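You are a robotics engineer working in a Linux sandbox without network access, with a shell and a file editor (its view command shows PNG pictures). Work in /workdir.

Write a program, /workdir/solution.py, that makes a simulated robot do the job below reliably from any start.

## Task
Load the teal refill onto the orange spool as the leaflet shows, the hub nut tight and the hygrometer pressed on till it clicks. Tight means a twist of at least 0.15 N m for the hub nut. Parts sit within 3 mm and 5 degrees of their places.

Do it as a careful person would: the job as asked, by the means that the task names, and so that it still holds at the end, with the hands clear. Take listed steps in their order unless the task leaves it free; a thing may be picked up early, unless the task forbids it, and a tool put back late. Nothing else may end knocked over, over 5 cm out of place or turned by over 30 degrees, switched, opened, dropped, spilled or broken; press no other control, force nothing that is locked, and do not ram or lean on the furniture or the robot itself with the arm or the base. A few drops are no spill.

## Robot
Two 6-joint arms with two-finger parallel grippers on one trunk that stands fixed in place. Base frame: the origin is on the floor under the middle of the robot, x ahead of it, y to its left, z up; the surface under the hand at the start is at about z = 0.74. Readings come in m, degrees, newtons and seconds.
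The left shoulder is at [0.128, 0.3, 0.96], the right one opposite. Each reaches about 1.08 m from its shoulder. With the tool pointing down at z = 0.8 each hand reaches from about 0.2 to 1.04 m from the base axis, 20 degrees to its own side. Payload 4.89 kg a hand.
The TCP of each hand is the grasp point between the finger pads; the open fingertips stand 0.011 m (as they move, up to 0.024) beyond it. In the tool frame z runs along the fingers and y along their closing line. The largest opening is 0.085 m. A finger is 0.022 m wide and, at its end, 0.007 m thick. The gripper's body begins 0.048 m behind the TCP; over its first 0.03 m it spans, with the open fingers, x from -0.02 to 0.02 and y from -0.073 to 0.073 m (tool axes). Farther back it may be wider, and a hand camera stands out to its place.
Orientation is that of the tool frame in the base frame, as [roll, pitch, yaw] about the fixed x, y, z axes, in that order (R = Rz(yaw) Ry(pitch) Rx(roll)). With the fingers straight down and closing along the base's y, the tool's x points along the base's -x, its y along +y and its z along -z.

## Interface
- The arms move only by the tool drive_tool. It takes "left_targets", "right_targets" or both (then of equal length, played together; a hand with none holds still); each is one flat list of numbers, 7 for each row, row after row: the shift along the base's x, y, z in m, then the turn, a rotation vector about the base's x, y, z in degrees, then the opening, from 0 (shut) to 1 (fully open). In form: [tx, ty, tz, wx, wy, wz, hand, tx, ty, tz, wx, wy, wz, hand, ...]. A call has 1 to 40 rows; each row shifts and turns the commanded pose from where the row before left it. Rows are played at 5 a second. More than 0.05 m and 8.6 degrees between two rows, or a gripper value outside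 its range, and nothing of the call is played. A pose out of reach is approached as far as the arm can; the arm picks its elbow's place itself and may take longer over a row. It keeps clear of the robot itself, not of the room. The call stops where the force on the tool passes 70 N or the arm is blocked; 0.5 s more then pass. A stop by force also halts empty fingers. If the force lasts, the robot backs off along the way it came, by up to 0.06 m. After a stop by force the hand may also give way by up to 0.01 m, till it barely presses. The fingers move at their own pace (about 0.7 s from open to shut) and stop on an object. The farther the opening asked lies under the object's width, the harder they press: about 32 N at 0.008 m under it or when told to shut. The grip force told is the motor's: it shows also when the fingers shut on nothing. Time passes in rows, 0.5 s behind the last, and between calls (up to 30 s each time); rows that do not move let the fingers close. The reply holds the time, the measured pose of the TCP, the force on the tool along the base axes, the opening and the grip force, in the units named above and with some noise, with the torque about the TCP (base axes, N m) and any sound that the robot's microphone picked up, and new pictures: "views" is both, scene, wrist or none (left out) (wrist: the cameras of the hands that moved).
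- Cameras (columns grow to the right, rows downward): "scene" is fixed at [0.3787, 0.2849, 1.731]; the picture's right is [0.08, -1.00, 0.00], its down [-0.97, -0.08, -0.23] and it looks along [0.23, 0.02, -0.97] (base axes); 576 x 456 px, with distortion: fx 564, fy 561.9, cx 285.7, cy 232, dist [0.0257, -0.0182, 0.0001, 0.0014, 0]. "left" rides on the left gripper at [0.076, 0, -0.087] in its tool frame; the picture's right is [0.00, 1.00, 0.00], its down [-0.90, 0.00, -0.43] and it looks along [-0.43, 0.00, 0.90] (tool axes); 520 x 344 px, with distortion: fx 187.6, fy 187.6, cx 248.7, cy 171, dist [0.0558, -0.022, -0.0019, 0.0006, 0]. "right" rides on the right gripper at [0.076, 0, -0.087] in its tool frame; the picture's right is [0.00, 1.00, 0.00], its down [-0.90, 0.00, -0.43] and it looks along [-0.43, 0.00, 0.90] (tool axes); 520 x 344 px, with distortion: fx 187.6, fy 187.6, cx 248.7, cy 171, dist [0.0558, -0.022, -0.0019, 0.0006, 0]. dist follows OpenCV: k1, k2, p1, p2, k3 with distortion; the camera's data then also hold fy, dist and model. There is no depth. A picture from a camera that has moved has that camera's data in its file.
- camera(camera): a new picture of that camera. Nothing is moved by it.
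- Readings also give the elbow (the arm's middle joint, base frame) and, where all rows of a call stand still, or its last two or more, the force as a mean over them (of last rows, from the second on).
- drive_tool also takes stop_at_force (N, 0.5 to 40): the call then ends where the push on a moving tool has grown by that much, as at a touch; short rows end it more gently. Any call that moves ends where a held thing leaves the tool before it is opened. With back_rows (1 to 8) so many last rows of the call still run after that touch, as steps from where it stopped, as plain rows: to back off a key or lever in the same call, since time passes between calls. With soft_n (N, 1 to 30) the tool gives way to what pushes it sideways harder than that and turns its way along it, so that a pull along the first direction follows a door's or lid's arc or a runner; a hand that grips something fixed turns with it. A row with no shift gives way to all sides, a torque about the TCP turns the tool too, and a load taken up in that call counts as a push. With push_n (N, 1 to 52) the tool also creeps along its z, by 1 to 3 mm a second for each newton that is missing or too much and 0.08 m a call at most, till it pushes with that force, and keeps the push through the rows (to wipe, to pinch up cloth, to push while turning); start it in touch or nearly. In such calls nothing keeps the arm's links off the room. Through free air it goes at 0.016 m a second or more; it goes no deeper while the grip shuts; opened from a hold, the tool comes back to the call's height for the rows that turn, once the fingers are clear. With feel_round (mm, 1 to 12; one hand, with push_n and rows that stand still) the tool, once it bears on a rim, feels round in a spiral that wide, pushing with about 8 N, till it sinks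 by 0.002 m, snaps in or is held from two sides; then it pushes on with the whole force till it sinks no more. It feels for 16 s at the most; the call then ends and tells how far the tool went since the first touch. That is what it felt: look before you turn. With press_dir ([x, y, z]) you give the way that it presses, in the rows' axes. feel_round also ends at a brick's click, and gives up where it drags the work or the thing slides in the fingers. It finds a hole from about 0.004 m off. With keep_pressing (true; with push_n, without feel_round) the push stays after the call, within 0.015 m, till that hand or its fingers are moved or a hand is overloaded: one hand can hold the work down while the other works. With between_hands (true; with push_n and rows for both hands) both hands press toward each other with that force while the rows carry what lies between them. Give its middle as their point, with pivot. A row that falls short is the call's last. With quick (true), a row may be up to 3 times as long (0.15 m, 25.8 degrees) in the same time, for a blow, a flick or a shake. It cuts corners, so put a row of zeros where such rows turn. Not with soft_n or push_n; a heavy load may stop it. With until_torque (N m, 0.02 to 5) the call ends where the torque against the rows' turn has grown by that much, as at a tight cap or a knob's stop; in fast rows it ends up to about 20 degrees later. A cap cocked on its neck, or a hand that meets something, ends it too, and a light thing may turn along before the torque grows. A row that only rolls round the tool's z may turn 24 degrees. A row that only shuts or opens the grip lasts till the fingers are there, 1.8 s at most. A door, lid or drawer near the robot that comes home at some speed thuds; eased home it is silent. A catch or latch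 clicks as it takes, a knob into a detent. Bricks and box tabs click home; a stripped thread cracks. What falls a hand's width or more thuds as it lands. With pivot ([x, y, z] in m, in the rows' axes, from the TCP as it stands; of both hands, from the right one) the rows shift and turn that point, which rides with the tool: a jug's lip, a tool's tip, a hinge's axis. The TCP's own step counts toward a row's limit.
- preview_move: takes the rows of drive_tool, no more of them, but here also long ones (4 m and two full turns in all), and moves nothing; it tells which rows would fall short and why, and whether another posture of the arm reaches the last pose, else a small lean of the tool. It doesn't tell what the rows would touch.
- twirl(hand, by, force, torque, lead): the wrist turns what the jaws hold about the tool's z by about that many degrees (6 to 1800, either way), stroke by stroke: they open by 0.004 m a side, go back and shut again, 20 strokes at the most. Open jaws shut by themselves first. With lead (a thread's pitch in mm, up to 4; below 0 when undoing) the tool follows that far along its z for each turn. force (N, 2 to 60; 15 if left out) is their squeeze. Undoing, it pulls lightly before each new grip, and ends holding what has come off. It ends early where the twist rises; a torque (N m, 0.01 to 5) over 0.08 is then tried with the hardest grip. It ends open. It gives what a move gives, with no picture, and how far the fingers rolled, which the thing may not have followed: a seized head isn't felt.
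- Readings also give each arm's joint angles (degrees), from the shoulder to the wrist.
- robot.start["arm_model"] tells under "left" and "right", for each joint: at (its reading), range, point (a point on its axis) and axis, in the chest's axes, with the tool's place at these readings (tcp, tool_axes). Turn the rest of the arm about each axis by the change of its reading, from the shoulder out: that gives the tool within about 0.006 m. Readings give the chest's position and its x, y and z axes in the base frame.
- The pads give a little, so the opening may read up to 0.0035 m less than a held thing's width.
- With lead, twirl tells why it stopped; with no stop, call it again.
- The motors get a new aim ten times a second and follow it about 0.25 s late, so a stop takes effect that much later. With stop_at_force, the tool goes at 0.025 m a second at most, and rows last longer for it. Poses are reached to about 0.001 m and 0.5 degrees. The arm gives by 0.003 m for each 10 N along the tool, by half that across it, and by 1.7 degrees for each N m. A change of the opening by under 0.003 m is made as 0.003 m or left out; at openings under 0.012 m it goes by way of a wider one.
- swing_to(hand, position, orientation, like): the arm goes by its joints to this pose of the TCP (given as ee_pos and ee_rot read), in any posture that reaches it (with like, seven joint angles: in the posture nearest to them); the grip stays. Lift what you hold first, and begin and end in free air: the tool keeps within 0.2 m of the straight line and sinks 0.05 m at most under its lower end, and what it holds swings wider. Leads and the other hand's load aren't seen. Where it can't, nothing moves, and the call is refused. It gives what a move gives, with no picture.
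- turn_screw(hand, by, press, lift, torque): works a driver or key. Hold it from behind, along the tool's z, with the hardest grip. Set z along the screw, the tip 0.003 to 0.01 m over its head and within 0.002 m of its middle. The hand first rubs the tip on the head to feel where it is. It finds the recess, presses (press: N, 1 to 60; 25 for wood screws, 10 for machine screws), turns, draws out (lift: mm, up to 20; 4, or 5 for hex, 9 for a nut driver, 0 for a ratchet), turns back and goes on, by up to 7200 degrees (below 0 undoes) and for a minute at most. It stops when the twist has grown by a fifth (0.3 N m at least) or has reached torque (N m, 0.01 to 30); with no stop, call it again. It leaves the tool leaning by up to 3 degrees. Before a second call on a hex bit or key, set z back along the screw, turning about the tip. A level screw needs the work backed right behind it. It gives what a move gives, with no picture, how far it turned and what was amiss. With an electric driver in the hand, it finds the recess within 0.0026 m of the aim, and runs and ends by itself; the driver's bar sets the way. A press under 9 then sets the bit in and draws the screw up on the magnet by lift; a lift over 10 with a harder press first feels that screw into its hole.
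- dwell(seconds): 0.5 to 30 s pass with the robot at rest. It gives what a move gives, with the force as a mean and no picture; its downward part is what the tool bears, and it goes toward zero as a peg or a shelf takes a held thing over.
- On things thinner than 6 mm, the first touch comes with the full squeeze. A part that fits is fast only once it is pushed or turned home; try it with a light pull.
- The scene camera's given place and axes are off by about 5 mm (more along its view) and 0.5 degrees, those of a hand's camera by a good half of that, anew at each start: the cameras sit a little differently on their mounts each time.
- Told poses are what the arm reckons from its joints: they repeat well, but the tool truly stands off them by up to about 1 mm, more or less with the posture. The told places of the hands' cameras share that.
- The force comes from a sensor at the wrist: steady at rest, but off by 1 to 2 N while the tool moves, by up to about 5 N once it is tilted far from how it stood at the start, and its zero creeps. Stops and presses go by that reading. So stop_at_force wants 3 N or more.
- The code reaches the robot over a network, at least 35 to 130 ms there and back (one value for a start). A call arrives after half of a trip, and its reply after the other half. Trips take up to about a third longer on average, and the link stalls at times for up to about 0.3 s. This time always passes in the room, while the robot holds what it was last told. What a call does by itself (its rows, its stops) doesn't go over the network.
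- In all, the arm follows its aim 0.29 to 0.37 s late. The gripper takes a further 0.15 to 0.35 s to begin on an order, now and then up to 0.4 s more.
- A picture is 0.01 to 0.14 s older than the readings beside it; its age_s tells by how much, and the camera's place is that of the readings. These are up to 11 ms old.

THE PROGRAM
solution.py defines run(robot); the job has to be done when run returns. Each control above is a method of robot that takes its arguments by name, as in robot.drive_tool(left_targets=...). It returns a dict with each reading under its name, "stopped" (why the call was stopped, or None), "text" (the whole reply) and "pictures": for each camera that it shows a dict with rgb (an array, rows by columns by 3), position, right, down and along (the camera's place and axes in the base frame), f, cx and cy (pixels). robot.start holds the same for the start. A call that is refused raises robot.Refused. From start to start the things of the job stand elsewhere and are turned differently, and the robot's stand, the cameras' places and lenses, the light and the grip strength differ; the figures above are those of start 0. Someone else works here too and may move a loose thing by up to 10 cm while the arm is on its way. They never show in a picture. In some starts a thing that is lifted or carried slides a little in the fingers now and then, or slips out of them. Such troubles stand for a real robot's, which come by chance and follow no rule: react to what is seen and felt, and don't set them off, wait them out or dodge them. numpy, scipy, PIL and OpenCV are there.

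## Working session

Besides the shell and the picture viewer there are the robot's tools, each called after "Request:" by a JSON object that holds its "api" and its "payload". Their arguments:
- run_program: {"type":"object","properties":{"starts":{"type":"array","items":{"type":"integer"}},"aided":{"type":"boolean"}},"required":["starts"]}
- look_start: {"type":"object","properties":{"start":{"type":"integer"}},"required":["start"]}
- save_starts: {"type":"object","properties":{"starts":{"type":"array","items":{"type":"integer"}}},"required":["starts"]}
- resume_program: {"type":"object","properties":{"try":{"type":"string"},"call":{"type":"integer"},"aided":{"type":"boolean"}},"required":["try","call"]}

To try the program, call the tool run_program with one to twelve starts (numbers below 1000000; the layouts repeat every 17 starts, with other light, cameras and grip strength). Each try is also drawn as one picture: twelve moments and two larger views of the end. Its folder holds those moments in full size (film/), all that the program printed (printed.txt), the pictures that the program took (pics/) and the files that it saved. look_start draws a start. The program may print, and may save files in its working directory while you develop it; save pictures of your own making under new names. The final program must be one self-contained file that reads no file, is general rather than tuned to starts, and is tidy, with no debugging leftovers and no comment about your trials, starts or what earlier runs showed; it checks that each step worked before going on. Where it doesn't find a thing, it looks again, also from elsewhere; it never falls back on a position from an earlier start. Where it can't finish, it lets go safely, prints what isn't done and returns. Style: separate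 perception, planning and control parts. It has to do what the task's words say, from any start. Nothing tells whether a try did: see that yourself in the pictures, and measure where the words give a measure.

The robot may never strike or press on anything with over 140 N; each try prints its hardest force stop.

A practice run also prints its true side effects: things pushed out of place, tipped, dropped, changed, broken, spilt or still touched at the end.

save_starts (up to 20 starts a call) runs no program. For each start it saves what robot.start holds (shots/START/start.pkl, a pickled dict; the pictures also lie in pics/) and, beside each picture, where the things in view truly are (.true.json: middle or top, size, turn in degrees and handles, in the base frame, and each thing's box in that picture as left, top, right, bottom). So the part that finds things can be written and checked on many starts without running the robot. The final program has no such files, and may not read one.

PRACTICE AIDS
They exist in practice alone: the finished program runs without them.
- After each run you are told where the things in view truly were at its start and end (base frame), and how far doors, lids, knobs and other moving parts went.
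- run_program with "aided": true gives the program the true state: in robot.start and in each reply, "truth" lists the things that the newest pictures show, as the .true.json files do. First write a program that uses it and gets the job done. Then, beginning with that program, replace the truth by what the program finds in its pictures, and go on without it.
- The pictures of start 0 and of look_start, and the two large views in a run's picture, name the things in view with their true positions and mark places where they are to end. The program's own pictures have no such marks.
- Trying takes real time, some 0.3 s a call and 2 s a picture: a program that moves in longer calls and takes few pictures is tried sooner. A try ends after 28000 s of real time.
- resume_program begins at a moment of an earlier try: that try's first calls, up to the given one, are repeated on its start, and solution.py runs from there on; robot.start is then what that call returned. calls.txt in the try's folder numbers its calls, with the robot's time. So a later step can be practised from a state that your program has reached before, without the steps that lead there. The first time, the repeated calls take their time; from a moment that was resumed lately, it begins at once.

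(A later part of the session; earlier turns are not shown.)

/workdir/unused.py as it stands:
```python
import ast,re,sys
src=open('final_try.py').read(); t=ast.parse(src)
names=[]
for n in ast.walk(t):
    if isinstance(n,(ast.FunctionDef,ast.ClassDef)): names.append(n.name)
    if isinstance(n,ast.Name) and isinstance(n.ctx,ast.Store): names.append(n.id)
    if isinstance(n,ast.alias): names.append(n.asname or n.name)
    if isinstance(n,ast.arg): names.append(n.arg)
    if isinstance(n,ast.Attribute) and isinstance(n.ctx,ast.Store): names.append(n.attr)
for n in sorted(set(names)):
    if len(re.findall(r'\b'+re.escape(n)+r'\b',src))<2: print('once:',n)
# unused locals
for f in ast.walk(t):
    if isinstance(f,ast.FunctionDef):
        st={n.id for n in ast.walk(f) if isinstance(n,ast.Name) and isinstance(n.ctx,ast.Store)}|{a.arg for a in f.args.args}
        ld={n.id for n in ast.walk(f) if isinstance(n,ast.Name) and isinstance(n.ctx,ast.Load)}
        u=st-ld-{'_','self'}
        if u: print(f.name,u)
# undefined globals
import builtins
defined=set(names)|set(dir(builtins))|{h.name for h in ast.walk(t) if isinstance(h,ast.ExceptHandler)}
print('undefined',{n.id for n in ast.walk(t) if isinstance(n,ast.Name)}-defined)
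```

```bash
cd /workdir && cat build.sh && rm -rf bak35 && cp -r src bak35 && ./build.sh final && cp solution.py final_try.py && python3 unused.py; awk 'length>120' solution.py | wc -l; wc -l solution.py; grep -n -i "DEV\|trace\|truth\|open(\|pickle\|start [0-9]\|trial\|earlier" solution.py; sed -n 1,480p solution.py
```

```text
#!/bin/bash
cd /workdir; cat src/*.py > lib.py
if [ "$1" = final ]; then grep -v '#DEV' lib.py > solution.py; elif [ -n "$1" ]; then cat lib.py $1 > solution.py; else cp lib.py solution.py; fi
once: __matmul__
undefined set()
0
1956 solution.py
"""Load the filament refill onto the two-part spool, as its leaflet shows.

Order of work: refill onto the lower half, upper half on top, hub nut screwed
tight, desiccant pod into the hub, hygrometer clicked onto the pod.

The file has five parts: geometry and part models, perception, planning,
control, and the job itself. Units are metres, degrees, newtons and seconds.
"""
import copy
import functools
import itertools
import re
from dataclasses import dataclass, field, replace

import cv2
import numpy as np
from scipy import ndimage
from scipy.spatial.transform import Rotation

# =============================================================================
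# Geometry and part models
# =============================================================================

X, Y, Z = np.eye(3)
TOOL_DOWN = np.diag([-1.0, 1.0, -1.0])
TABLE_Z = 0.74
BOARD_SIZE = np.array([0.30, 0.41])
BOARD_THICKNESS = 0.009
MAX_OPENING = 0.085
FINGER_WIDTH = 0.022


def unit(v):
    v = np.asarray(v, float)
    return v / np.maximum(np.linalg.norm(v, axis=-1, keepdims=True), 1e-12)


def turn(vector):
    """Rotation matrix of a rotation vector in degrees."""
    return Rotation.from_rotvec(np.asarray(vector, float), degrees=True).as_matrix()


def turn_vector(matrix):
    return Rotation.from_matrix(matrix).as_rotvec(degrees=True)


def angle_between(a, b):
    return float(np.degrees(np.arctan2(np.linalg.norm(np.cross(a, b)), np.dot(a, b))))


def swing(a, b):
    """Rotation vector of the shortest turn that takes direction a to b."""
    axis = np.cross(a, b)
    if np.linalg.norm(axis) < 1e-9:
        axis = np.cross(a, X if abs(a[0]) < 0.9 else Y)
    return unit(axis) * angle_between(a, b)


def wrap(angle, period=360.0):
    return (angle + period / 2) % period - period / 2


def heading(angle):
    """Level unit vectors at these angles from the x axis."""
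    a = np.radians(angle)
    return np.stack([np.cos(a), np.sin(a), np.zeros_like(a)], -1)


@dataclass
class Pose:
    p: np.ndarray
    R: np.ndarray = field(default_factory=lambda: np.eye(3))

    def __matmul__(self, other):
        return Pose(self.p + self.R @ other.p, self.R @ other.R)

    def inverse(self):
        return Pose(-self.R.T @ self.p, self.R.T)

    def apply(self, points):
        return np.asarray(points) @ self.R.T + self.p

    def shifted(self, shift):
        return Pose(self.p + shift, self.R)

    def turned(self, vector, about=None):
        about = self.p if about is None else about
        R = turn(vector)
        return Pose(about + R @ (self.p - about), R @ self.R)

    @property
    def axis(self):
        return self.R[:, 2]

    @property
    def tilt(self):
        return angle_between(self.axis, Z)

    @property
    def yaw(self):
        x = turn(swing(self.axis, Z)) @ self.R[:, 0]
        return float(np.degrees(np.arctan2(x[1], x[0])))


def upright(position, yaw=0.0):
    return Pose(np.array(position, float), turn(Z * yaw))


AIR, ORANGE, HOLLOW, TEAL, CARD, BLACK, WHITE, LID, SLOTS, DISPLAY, MIRROR, RECESS, WOOD = range(13)

HOLE_COUNT = 10
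HOLE_CIRCLE = 0.0552
HOLE_RADIUS = 0.0093
SLOT_COUNT = 16
SLOT_RADIUS = 0.0155
SLOT_ROWS = 0.0174 + 0.014 * np.arange(4)
DISPLAY_BOX = (-0.0125, 0.0125, -0.0071, 0.0071)


@dataclass(frozen=True)
class Tube:
    """A piece of a round part: radii and heights in the part's own frame."""
    inner: float
    outer: float
    low: float
    high: float
    material: int
    holes: bool = False
    top: int = AIR
    foot: int = AIR


@dataclass(frozen=True, eq=False)
class Part:
    """A round part; its frame lies in the middle of its foot, z along its axis."""
    name: str
    tubes: tuple
    signs: tuple              # level rings by which it is spotted: material, height, inner and outer radius
    pattern: tuple = ()       # gaps that show its turn: material, radius, height, number around the axis
    seat: float = 0.0         # height of its foot on the finished spool
    slack: float = 0.0025     # how far above that it may come to rest while it is held
    grip_width: float = 0.0
    grip_heights: tuple = ()  # how low the fingertips go on it, the best first
    grip_radius: float = 0.0  # middle of the wall, where it is too wide to be spanned
    members: tuple = ()

    @property
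    def radius(self):
        return max(t.outer for t in self.tubes)

    @property
    def height(self):
        return max(t.high for t in self.tubes)

    def centre(self, pose):
        return pose.apply([0.0, 0.0, self.height / 2])

    def flipped(self, pose):
        """The same place with top and foot exchanged."""
        return pose.turned(180.0 * pose.R[:, 0], self.centre(pose))

    def lying(self, centre, bearing):
        """The part on its side, with its top toward bearing."""
        return Pose(centre - heading(bearing) * self.height / 2, turn(Z * bearing) @ turn(Y * 90))

    def rims(self, pose):
        """Points on the outer edges of all tubes."""
        circle = heading(np.arange(0, 360, 15))
        return pose.apply(np.concatenate([t.outer * circle + Z * z for t in self.tubes for z in (t.low, t.high)]))

    def lowest(self, pose):
        """Height of the part's lowest point."""
        return float(self.rims(pose)[:, 2].min())

    def core(self, pose):
        """Points well inside the part's thickest tube."""
        tube = max(self.tubes, key=lambda t: (t.outer ** 2 - t.inner ** 2) * (t.high - t.low))
        circle = (tube.inner + tube.outer) / 2 * heading(np.arange(0, 360, 15))
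        return pose.apply(circle + Z * (tube.low + tube.high) / 2)

    def distances(self, pose, points):
        """How far points are from the part; zero inside it."""
        local = (points - pose.p) @ pose.R
        radius, height = np.hypot(local[:, 0], local[:, 1]), local[:, 2]
        return np.min([np.hypot(np.maximum(np.maximum(t.inner - radius, radius - t.outer), 0),
                                np.maximum(np.maximum(t.low - height, height - t.high), 0)) for t in self.tubes], 0)


LOWER = Part(
    "lower spool half",
    (Tube(0.0, 0.0699, 0.0, 0.004, ORANGE, holes=True), Tube(0.034, 0.038, 0.004, 0.009, ORANGE),
     Tube(0.0, 0.0165, 0.004, 0.0708, HOLLOW), Tube(0.0165, 0.0198, 0.004, 0.071, ORANGE)),
    signs=((ORANGE, 0.004, 0.0, 0.068),), pattern=(ORANGE, HOLE_CIRCLE, 0.004, HOLE_COUNT),
    grip_width=0.040, grip_heights=(0.040,))
REFILL = Part(
    "filament refill",
    (Tube(0.0429, 0.0623, 0.0003, 0.0395, TEAL), Tube(0.0402, 0.0429, 0.0, 0.0395, CARD)),
    signs=((TEAL, 0.039, 0.043, 0.061),), pattern=(TEAL, 0.052, 0.0395, 4),
    seat=0.004, slack=0.0035, grip_width=0.0232, grip_heights=(0.0235, 0.0270, 0.0297), grip_radius=0.0510)
UPPER = Part(
    "upper spool half",
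    (Tube(0.034, 0.038, 0.0, 0.006, ORANGE), Tube(0.0205, 0.0700, 0.006, 0.0087, ORANGE, holes=True),
     Tube(0.0205, 0.027, 0.0087, 0.021, ORANGE)),
    signs=((ORANGE, 0.008, 0.022, 0.068),), pattern=(ORANGE, HOLE_CIRCLE, 0.008, HOLE_COUNT),
    seat=0.039, grip_width=0.054, grip_heights=(0.0102,))
NUT = Part(
    "hub nut",
    (Tube(0.0209, 0.0276, 0.0002, 0.0118, BLACK),),
    signs=((BLACK, 0.008, 0.019, 0.028),),
    seat=0.060, slack=0.0108, grip_width=0.0553, grip_heights=(0.002, 0.005))
POD = Part(
    "desiccant pod",
    (Tube(0.0, 0.0140, 0.0, 0.002, WHITE), Tube(0.0, 0.0153, 0.002, 0.012, WHITE),
     Tube(0.0, 0.0153, 0.012, 0.0647, SLOTS), Tube(0.0, 0.0153, 0.0647, 0.084, WHITE, top=LID)),
    signs=((SLOTS, 0.020, 0.0, 0.012), (SLOTS, 0.045, 0.0, 0.012), (WHITE, 0.083, 0.0, 0.013)),
    seat=0.004, slack=0.014, grip_width=0.0304, grip_heights=(0.063, 0.069))
HYGROMETER = Part(
    "hygrometer",
    (Tube(0.0, 0.0194, 0.0003, 0.0142, BLACK, foot=RECESS), Tube(0.0, 0.0184, 0.0142, 0.0157, BLACK, top=DISPLAY)),
    signs=((BLACK, 0.014, 0.011, 0.019), (DISPLAY, 0.015, 0.0, 0.008)), pattern=(BLACK, 0.010, 0.0157, 2),
    seat=0.082, slack=0.0032, grip_width=0.0389, grip_heights=(0.0025, 0.006))
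PARTS = (LOWER, REFILL, UPPER, NUT, POD, HYGROMETER)
SMALL_PARTS = (NUT, POD, HYGROMETER)  # these may land any way up when they fall


@functools.lru_cache(maxsize=None)
def assembly(members):
    """The spool with these parts on their seats, as one part. Its turn is that of the upper half."""
    if len(members) == 1:
        return members[0]
    tubes = tuple(replace(t, low=t.low + part.seat, high=t.high + part.seat, holes=t.holes and part is UPPER)
                  for part in members for t in part.tubes)
    top = UPPER if UPPER in members else REFILL
    material, height, _, outer = top.signs[0]
    pattern = (ORANGE, HOLE_CIRCLE, top.seat + height, HOLE_COUNT) if top is UPPER else ()
    return Part("spool", tubes, ((material, top.seat + height, 0.043, outer),), pattern, members=members)


CAMERA_MOUNT = Pose(np.array([0.0764, 0.0, -0.0873]), turn(Y * -25.49) @ turn(Z * 90.0))


def fingertip_reach(width):
    """How far the fingertips stand beyond the TCP at this opening."""
    return float(np.sqrt(0.05715 ** 2 - (width / 2 - 0.005) ** 2) - 0.0322)


@functools.lru_cache(maxsize=None)
def _gripper_blocks(millimetres):
    def block(half_x, outline, spacing):
        corners = np.array(outline + outline[:1])
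        rim = np.concatenate([np.linspace(a, b, int(np.linalg.norm(b - a) / spacing) + 1, endpoint=False)
                              for a, b in zip(corners, corners[1:])])
        return np.concatenate([np.c_[np.full(len(rim), x), rim] for x in np.linspace(-half_x, half_x, 5)])

    face, tip = millimetres / 2000, fingertip_reach(millimetres / 1000)
    finger = [(face, tip), (face + 0.007, tip), (face + 0.015, tip - 0.038), (face, tip - 0.038)]
    knuckle = [(face, tip - 0.036), (face + 0.016, tip - 0.036), (face + 0.031, tip - 0.047),
               (face + 0.031, tip - 0.056), (face, tip - 0.052)]
    linkage = [(face + 0.001, tip - 0.041), (face + 0.031, tip - 0.050), (0.068, -0.088),
               (0.030, -0.100), (0.004, -0.086)]
    body = [(-0.044, -0.066), (0.044, -0.066), (0.044, -0.150), (-0.044, -0.150)]
    left = [block(0.011, finger, 0.004), block(0.014, knuckle, 0.004), block(0.020, linkage, 0.01)]
    return [*left, *(points * [1, -1, 1] for points in left), block(0.038, body, 0.01)]


def gripper_blocks(width):
    """The gripper as convex blocks, each given by points on its surface in the tool frame."""
    return _gripper_blocks(int(round(np.clip(width, 0.0, MAX_OPENING) * 1000)))


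def tool_pose(position, yaw=0.0, lean=np.zeros(3)):
    """The tool pointing down, turned about the vertical by yaw, then leant by a rotation vector."""
    return Pose(np.array(position, float), turn(lean) @ turn(Z * yaw) @ TOOL_DOWN)


def tool_angles(tool):
    """Yaw and lean of a tool pose, as tool_pose takes them."""
    return Pose(tool.p, tool.R @ TOOL_DOWN).yaw, swing(Z, -tool.axis)


def tool_path(start, goal, step, turn_step=8.0):
    """Poses after start up to goal. The yaw never passes 180 degrees, where the wrist's range ends."""
    (yaw0, lean0), (yaw1, lean1) = tool_angles(start), tool_angles(goal)
    angle = abs(yaw1 - yaw0) + np.linalg.norm(lean1 - lean0)
    count = max(1, int(np.ceil(max(np.linalg.norm(goal.p - start.p) / step, angle / turn_step))))
    return [tool_pose(start.p + s * (goal.p - start.p), yaw0 + s * (yaw1 - yaw0), lean0 + s * (lean1 - lean0))
            for s in np.arange(1, count + 1) / count]


# =============================================================================
# Perception: pictures
# =============================================================================

def ramp(value, low, high):
    return np.clip((value - low) / (high - low), 0.0, 1.0)


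def likeness(material, rgb):
    """How well white-balanced colours (board brightness about 150) suit a material, 0 to 1."""
    log = np.log(np.maximum(rgb, 0.0) + 8.0)
    red, yellow = log[..., 0] - log[..., 1], log[..., 1] - log[..., 2]
    bright = rgb.max(-1)
    if material == ORANGE:
        glaring = ramp(red - 0.5 * yellow, 0.06, 0.14) * ramp(bright, 150.0, 185.0)
        return np.maximum(ramp(red, 0.24, 0.42), glaring) * ramp(yellow, -0.05, 0.10)
    if material == HOLLOW:
        return ramp(-bright, -150.0, -100.0) * ramp(red - 0.3 * yellow, 0.0, 0.15)
    if material == SLOTS:
        return ramp(bright, 40.0, 80.0) * ramp(red, -0.12, -0.04)
    if material == TEAL:
        return ramp(-red, 0.12, 0.40)
    if material == CARD:
        return ramp(red, -0.15, 0.10)
    if material in (BLACK, RECESS):
        warm = np.maximum(log[..., 0] - log[..., 2], 0.0)
        return ramp(-bright * (1 + 2 * warm), -120.0, -65.0)
    if material == DISPLAY:
        return ramp(bright, 45.0, 80.0) * ramp(-red, -0.14, -0.06)
    if material == WOOD:
        return (ramp(red, 0.04, 0.10) * ramp(-red, -0.36, -0.26) * ramp(yellow, 0.10, 0.18)
                * ramp(bright, 25.0, 45.0))
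    return ramp(bright, 40.0, 80.0) * ramp(-np.abs(red + yellow), -0.34, -0.18)


def plausibility(material, rgb):
    """As likeness, but allowing for grey glare on black parts and for shade on the display."""
    suits = likeness(material, rgb)
    if material == BLACK:
        return np.maximum(suits, 0.55 * likeness(WHITE, rgb))
    return np.maximum(suits, 0.8 * likeness(DISPLAY, 1.7 * rgb)) if material == DISPLAY else suits


class View:
    """One picture with its camera. A hand camera's view also knows the tool and its fingers."""

    def __init__(self, picture, mount_error=None, finger_width=None):
        axes = np.array([picture["right"], picture["down"], picture["along"]], float).T
        self.told = Pose(np.array(picture["position"], float), Rotation.from_matrix(axes).as_matrix())
        self.correct(np.zeros(6) if mount_error is None else mount_error)
        self.focal = np.array([picture["f"], picture.get("fy", picture["f"])], float)
        self.middle = np.array([picture["cx"], picture["cy"]], float)
        self.distortion = np.array(picture.get("dist", np.zeros(5)), float)
        self.rgb = self._balanced(np.asarray(picture["rgb"], np.float32)[..., :3])
        self.covered = np.zeros(self.rgb.shape[:2], np.float32)
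        self.tool = None
        if finger_width is not None:
            self.tool = self.told @ CAMERA_MOUNT.inverse()
            self._cover([self.tool.apply(points) for points in gripper_blocks(finger_width)],
                        2 if mount_error is not None else 6)

    def correct(self, mount_error):
        self.camera = self.told @ Pose(mount_error[:3], turn(mount_error[3:]))

    @staticmethod
    def _balanced(rgb):
        sample = cv2.blur(rgb, (5, 5))[::4, ::4].reshape(-1, 3)
        sample = sample[sample.min(1) > 40]
        log = np.log(sample + 8.0)
        grey = sample[log.max(1) - log.min(1) < 0.2]
        if len(grey) < 200:
            return rgb
        cast = np.median(grey / grey.mean(1, keepdims=True), 0)
        level = np.clip(185.0 / np.percentile(sample.max(1), 90), 0.7, 1.5)
        return (rgb * (level / cast)).astype(np.float32)

    def _cover(self, blocks, margin):
        mask = np.zeros_like(self.covered)
        for points in blocks:
            pixels = self.project(points)
            pixels = pixels[np.isfinite(pixels).all(1)]
            if len(pixels) > 2:
                cv2.fillConvexPoly(mask, cv2.convexHull(np.round(pixels).astype(np.int32)), 1.0)
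        self.covered = np.maximum(self.covered, cv2.dilate(mask, np.ones((2 * margin + 1,) * 2, np.uint8)))

    def behind(self, part, pose):
        """This view without the region that a held part hides."""
        view = copy.copy(self)
        view._cover([part.rims(pose)], 3)
        return view

    def project(self, points):
        """Pixels of base-frame points; NaN for points far outside the field of view."""
        local = (np.asarray(points) - self.camera.p) @ self.camera.R
        depth = np.where(local[..., 2] > 0.005, local[..., 2], np.nan)
        x, y = local[..., 0] / depth, local[..., 1] / depth
        k1, k2, p1, p2, k3 = self.distortion
        r2 = x * x + y * y
        r2 = np.where(r2 < 3.2, r2, np.nan)
        radial = 1 + r2 * (k1 + r2 * (k2 + r2 * k3))
        bent = np.stack([x * radial + 2 * p1 * x * y + p2 * (r2 + 2 * x * x),
                         y * radial + p1 * (r2 + 2 * y * y) + 2 * p2 * x * y], -1)
        return bent * self.focal + self.middle

    def pixel_size(self, point):
        return float(np.linalg.norm(point - self.camera.p) / self.focal[0])

    @staticmethod
    def _lookup(image, pixels, outside):
        grid = np.nan_to_num(pixels, nan=-9.0).astype(np.float32)
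        return cv2.remap(image, grid[..., 0], grid[..., 1], cv2.INTER_LINEAR,
                         borderMode=cv2.BORDER_CONSTANT, borderValue=outside)

    def colour_at(self, pixels):
        """Colours at a two-dimensional array of pixels."""
        return self._lookup(self.rgb, pixels, (0.0, 0.0, 0.0))

    def _slots(self):
        """Where thin orange marks alternate with white, as on the pod."""
        rgb = cv2.GaussianBlur(self.rgb, (0, 0), 0.6)
        warmth = (rgb[..., 0] - rgb[..., 2]) / (rgb[..., 0] + rgb[..., 2] + 16)
        window = np.ones((9, 9), np.uint8)
        marks = cv2.morphologyEx(np.maximum(warmth, 0), cv2.MORPH_TOPHAT, window) * (rgb[..., 1] > rgb[..., 2])
        gaps = cv2.morphologyEx(warmth, cv2.MORPH_BLACKHAT, window) * (warmth < 0.25)
        lit = rgb.max(-1) > 45
        marks, gaps = (cv2.GaussianBlur(np.minimum(a, 0.2) * lit, (0, 0), 2.5) for a in (marks, gaps))
        mixed = cv2.GaussianBlur(self.rgb, (0, 0), 2.0)
        red, yellow = np.moveaxis(-np.diff(np.log(mixed + 8.0)), -1, 0)
        salmon = ramp(red, 0.03, 0.09) * ramp(-red, -0.50, -0.38) * ramp(red - 0.7 * yellow, -0.02, 0.03)
        bleached = ramp(mixed.min(-1), 130.0, 160.0)
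        strength = ramp(np.sqrt(marks * gaps), 0.008, 0.028) * ramp(mixed.max(-1), 55.0, 85.0)
        return (np.maximum(salmon, bleached) * strength).astype(np.float32)

    def material_at(self, material, pixels, judge=likeness):
        return self._lookup(self._slots, pixels, 0.0) if material == SLOTS else judge(material, self.colour_at(pixels))

    def shows(self, pixels):
        """Whether pixels lie in the picture and clear of the gripper."""
        return self._lookup(self.covered, pixels, 1.0) < 0.01


# =============================================================================
# Perception: fitting part models to the edges in a picture
# =============================================================================

def _in_hole(points):
    radius = np.hypot(points[:, 0], points[:, 1])
    angle = np.radians(wrap(np.degrees(np.arctan2(points[:, 1], points[:, 0])), 360 / HOLE_COUNT))
    return radius ** 2 + HOLE_CIRCLE ** 2 - 2 * radius * HOLE_CIRCLE * np.cos(angle) < HOLE_RADIUS ** 2


def _hit_tube(tube, origin, rays):
    """Distance at which each ray meets a tube (inf where it misses), and the material there."""
    with np.errstate(divide="ignore", invalid="ignore"):
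        planes = (np.array([[tube.low], [tube.high]]) - origin[2]) / rays[:, 2]
        a = rays[:, 0] ** 2 + rays[:, 1] ** 2
        b = (rays[:, :2] @ origin[:2]) / a
        base = b * b - (origin[:2] @ origin[:2]) / a
        outer, inner = np.sqrt(base + tube.outer ** 2 / a), np.sqrt(base + tube.inner ** 2 / a)
        enter, leave = np.maximum(planes.min(0), -b - outer), np.minimum(planes.max(0), -b + outer)
        enter = np.where(np.abs(enter + b) < inner, inner - b, enter)
        hit = (enter < leave) & (enter > 0)
    first = origin + rays * np.where(hit, enter, 0.0)[:, None]
    if tube.holes:
        hit &= ~(_in_hole(first) & _in_hole(origin + rays * np.where(hit, leave, 0.0)[:, None]))
    material = np.full(len(rays), tube.material)
    if tube.top != AIR:
        x0, x1, y0, y1 = DISPLAY_BOX if tube.top == DISPLAY else (-1, 1, -1, 1)
        on_top = first[:, 2] > tube.high - 1e-6
        material[on_top & (x0 < first[:, 0]) & (first[:, 0] < x1) & (y0 < first[:, 1]) & (first[:, 1] < y1)] = tube.top
        if tube.top == DISPLAY:  # seen at a grazing angle, its glass shows whatever lies beyond
            material[on_top & (rays[:, 2] > -0.35)] = MIRROR
    if tube.foot != AIR:
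        material[np.linalg.norm(first - Z * tube.low, axis=1) < 0.007] = tube.foot
    return np.where(hit, enter, np.inf), material


def cast_rays(origin, rays, bodies):
    """First hits of unit rays among (part, pose) bodies: distance, material and body number."""
    distance = np.full(len(rays), np.inf)
    material, owner = np.full(len(rays), AIR), np.full(len(rays), -1)
    for number, (part, pose) in enumerate(bodies):
        local_origin, local_rays = (origin - pose.p) @ pose.R, rays @ pose.R
        for tube in part.tubes:
            found, stuff = _hit_tube(tube, local_origin, local_rays)
            nearer = found < distance
            distance[nearer], material[nearer], owner[nearer] = found[nearer], stuff[nearer], number
    return distance, material, owner
```

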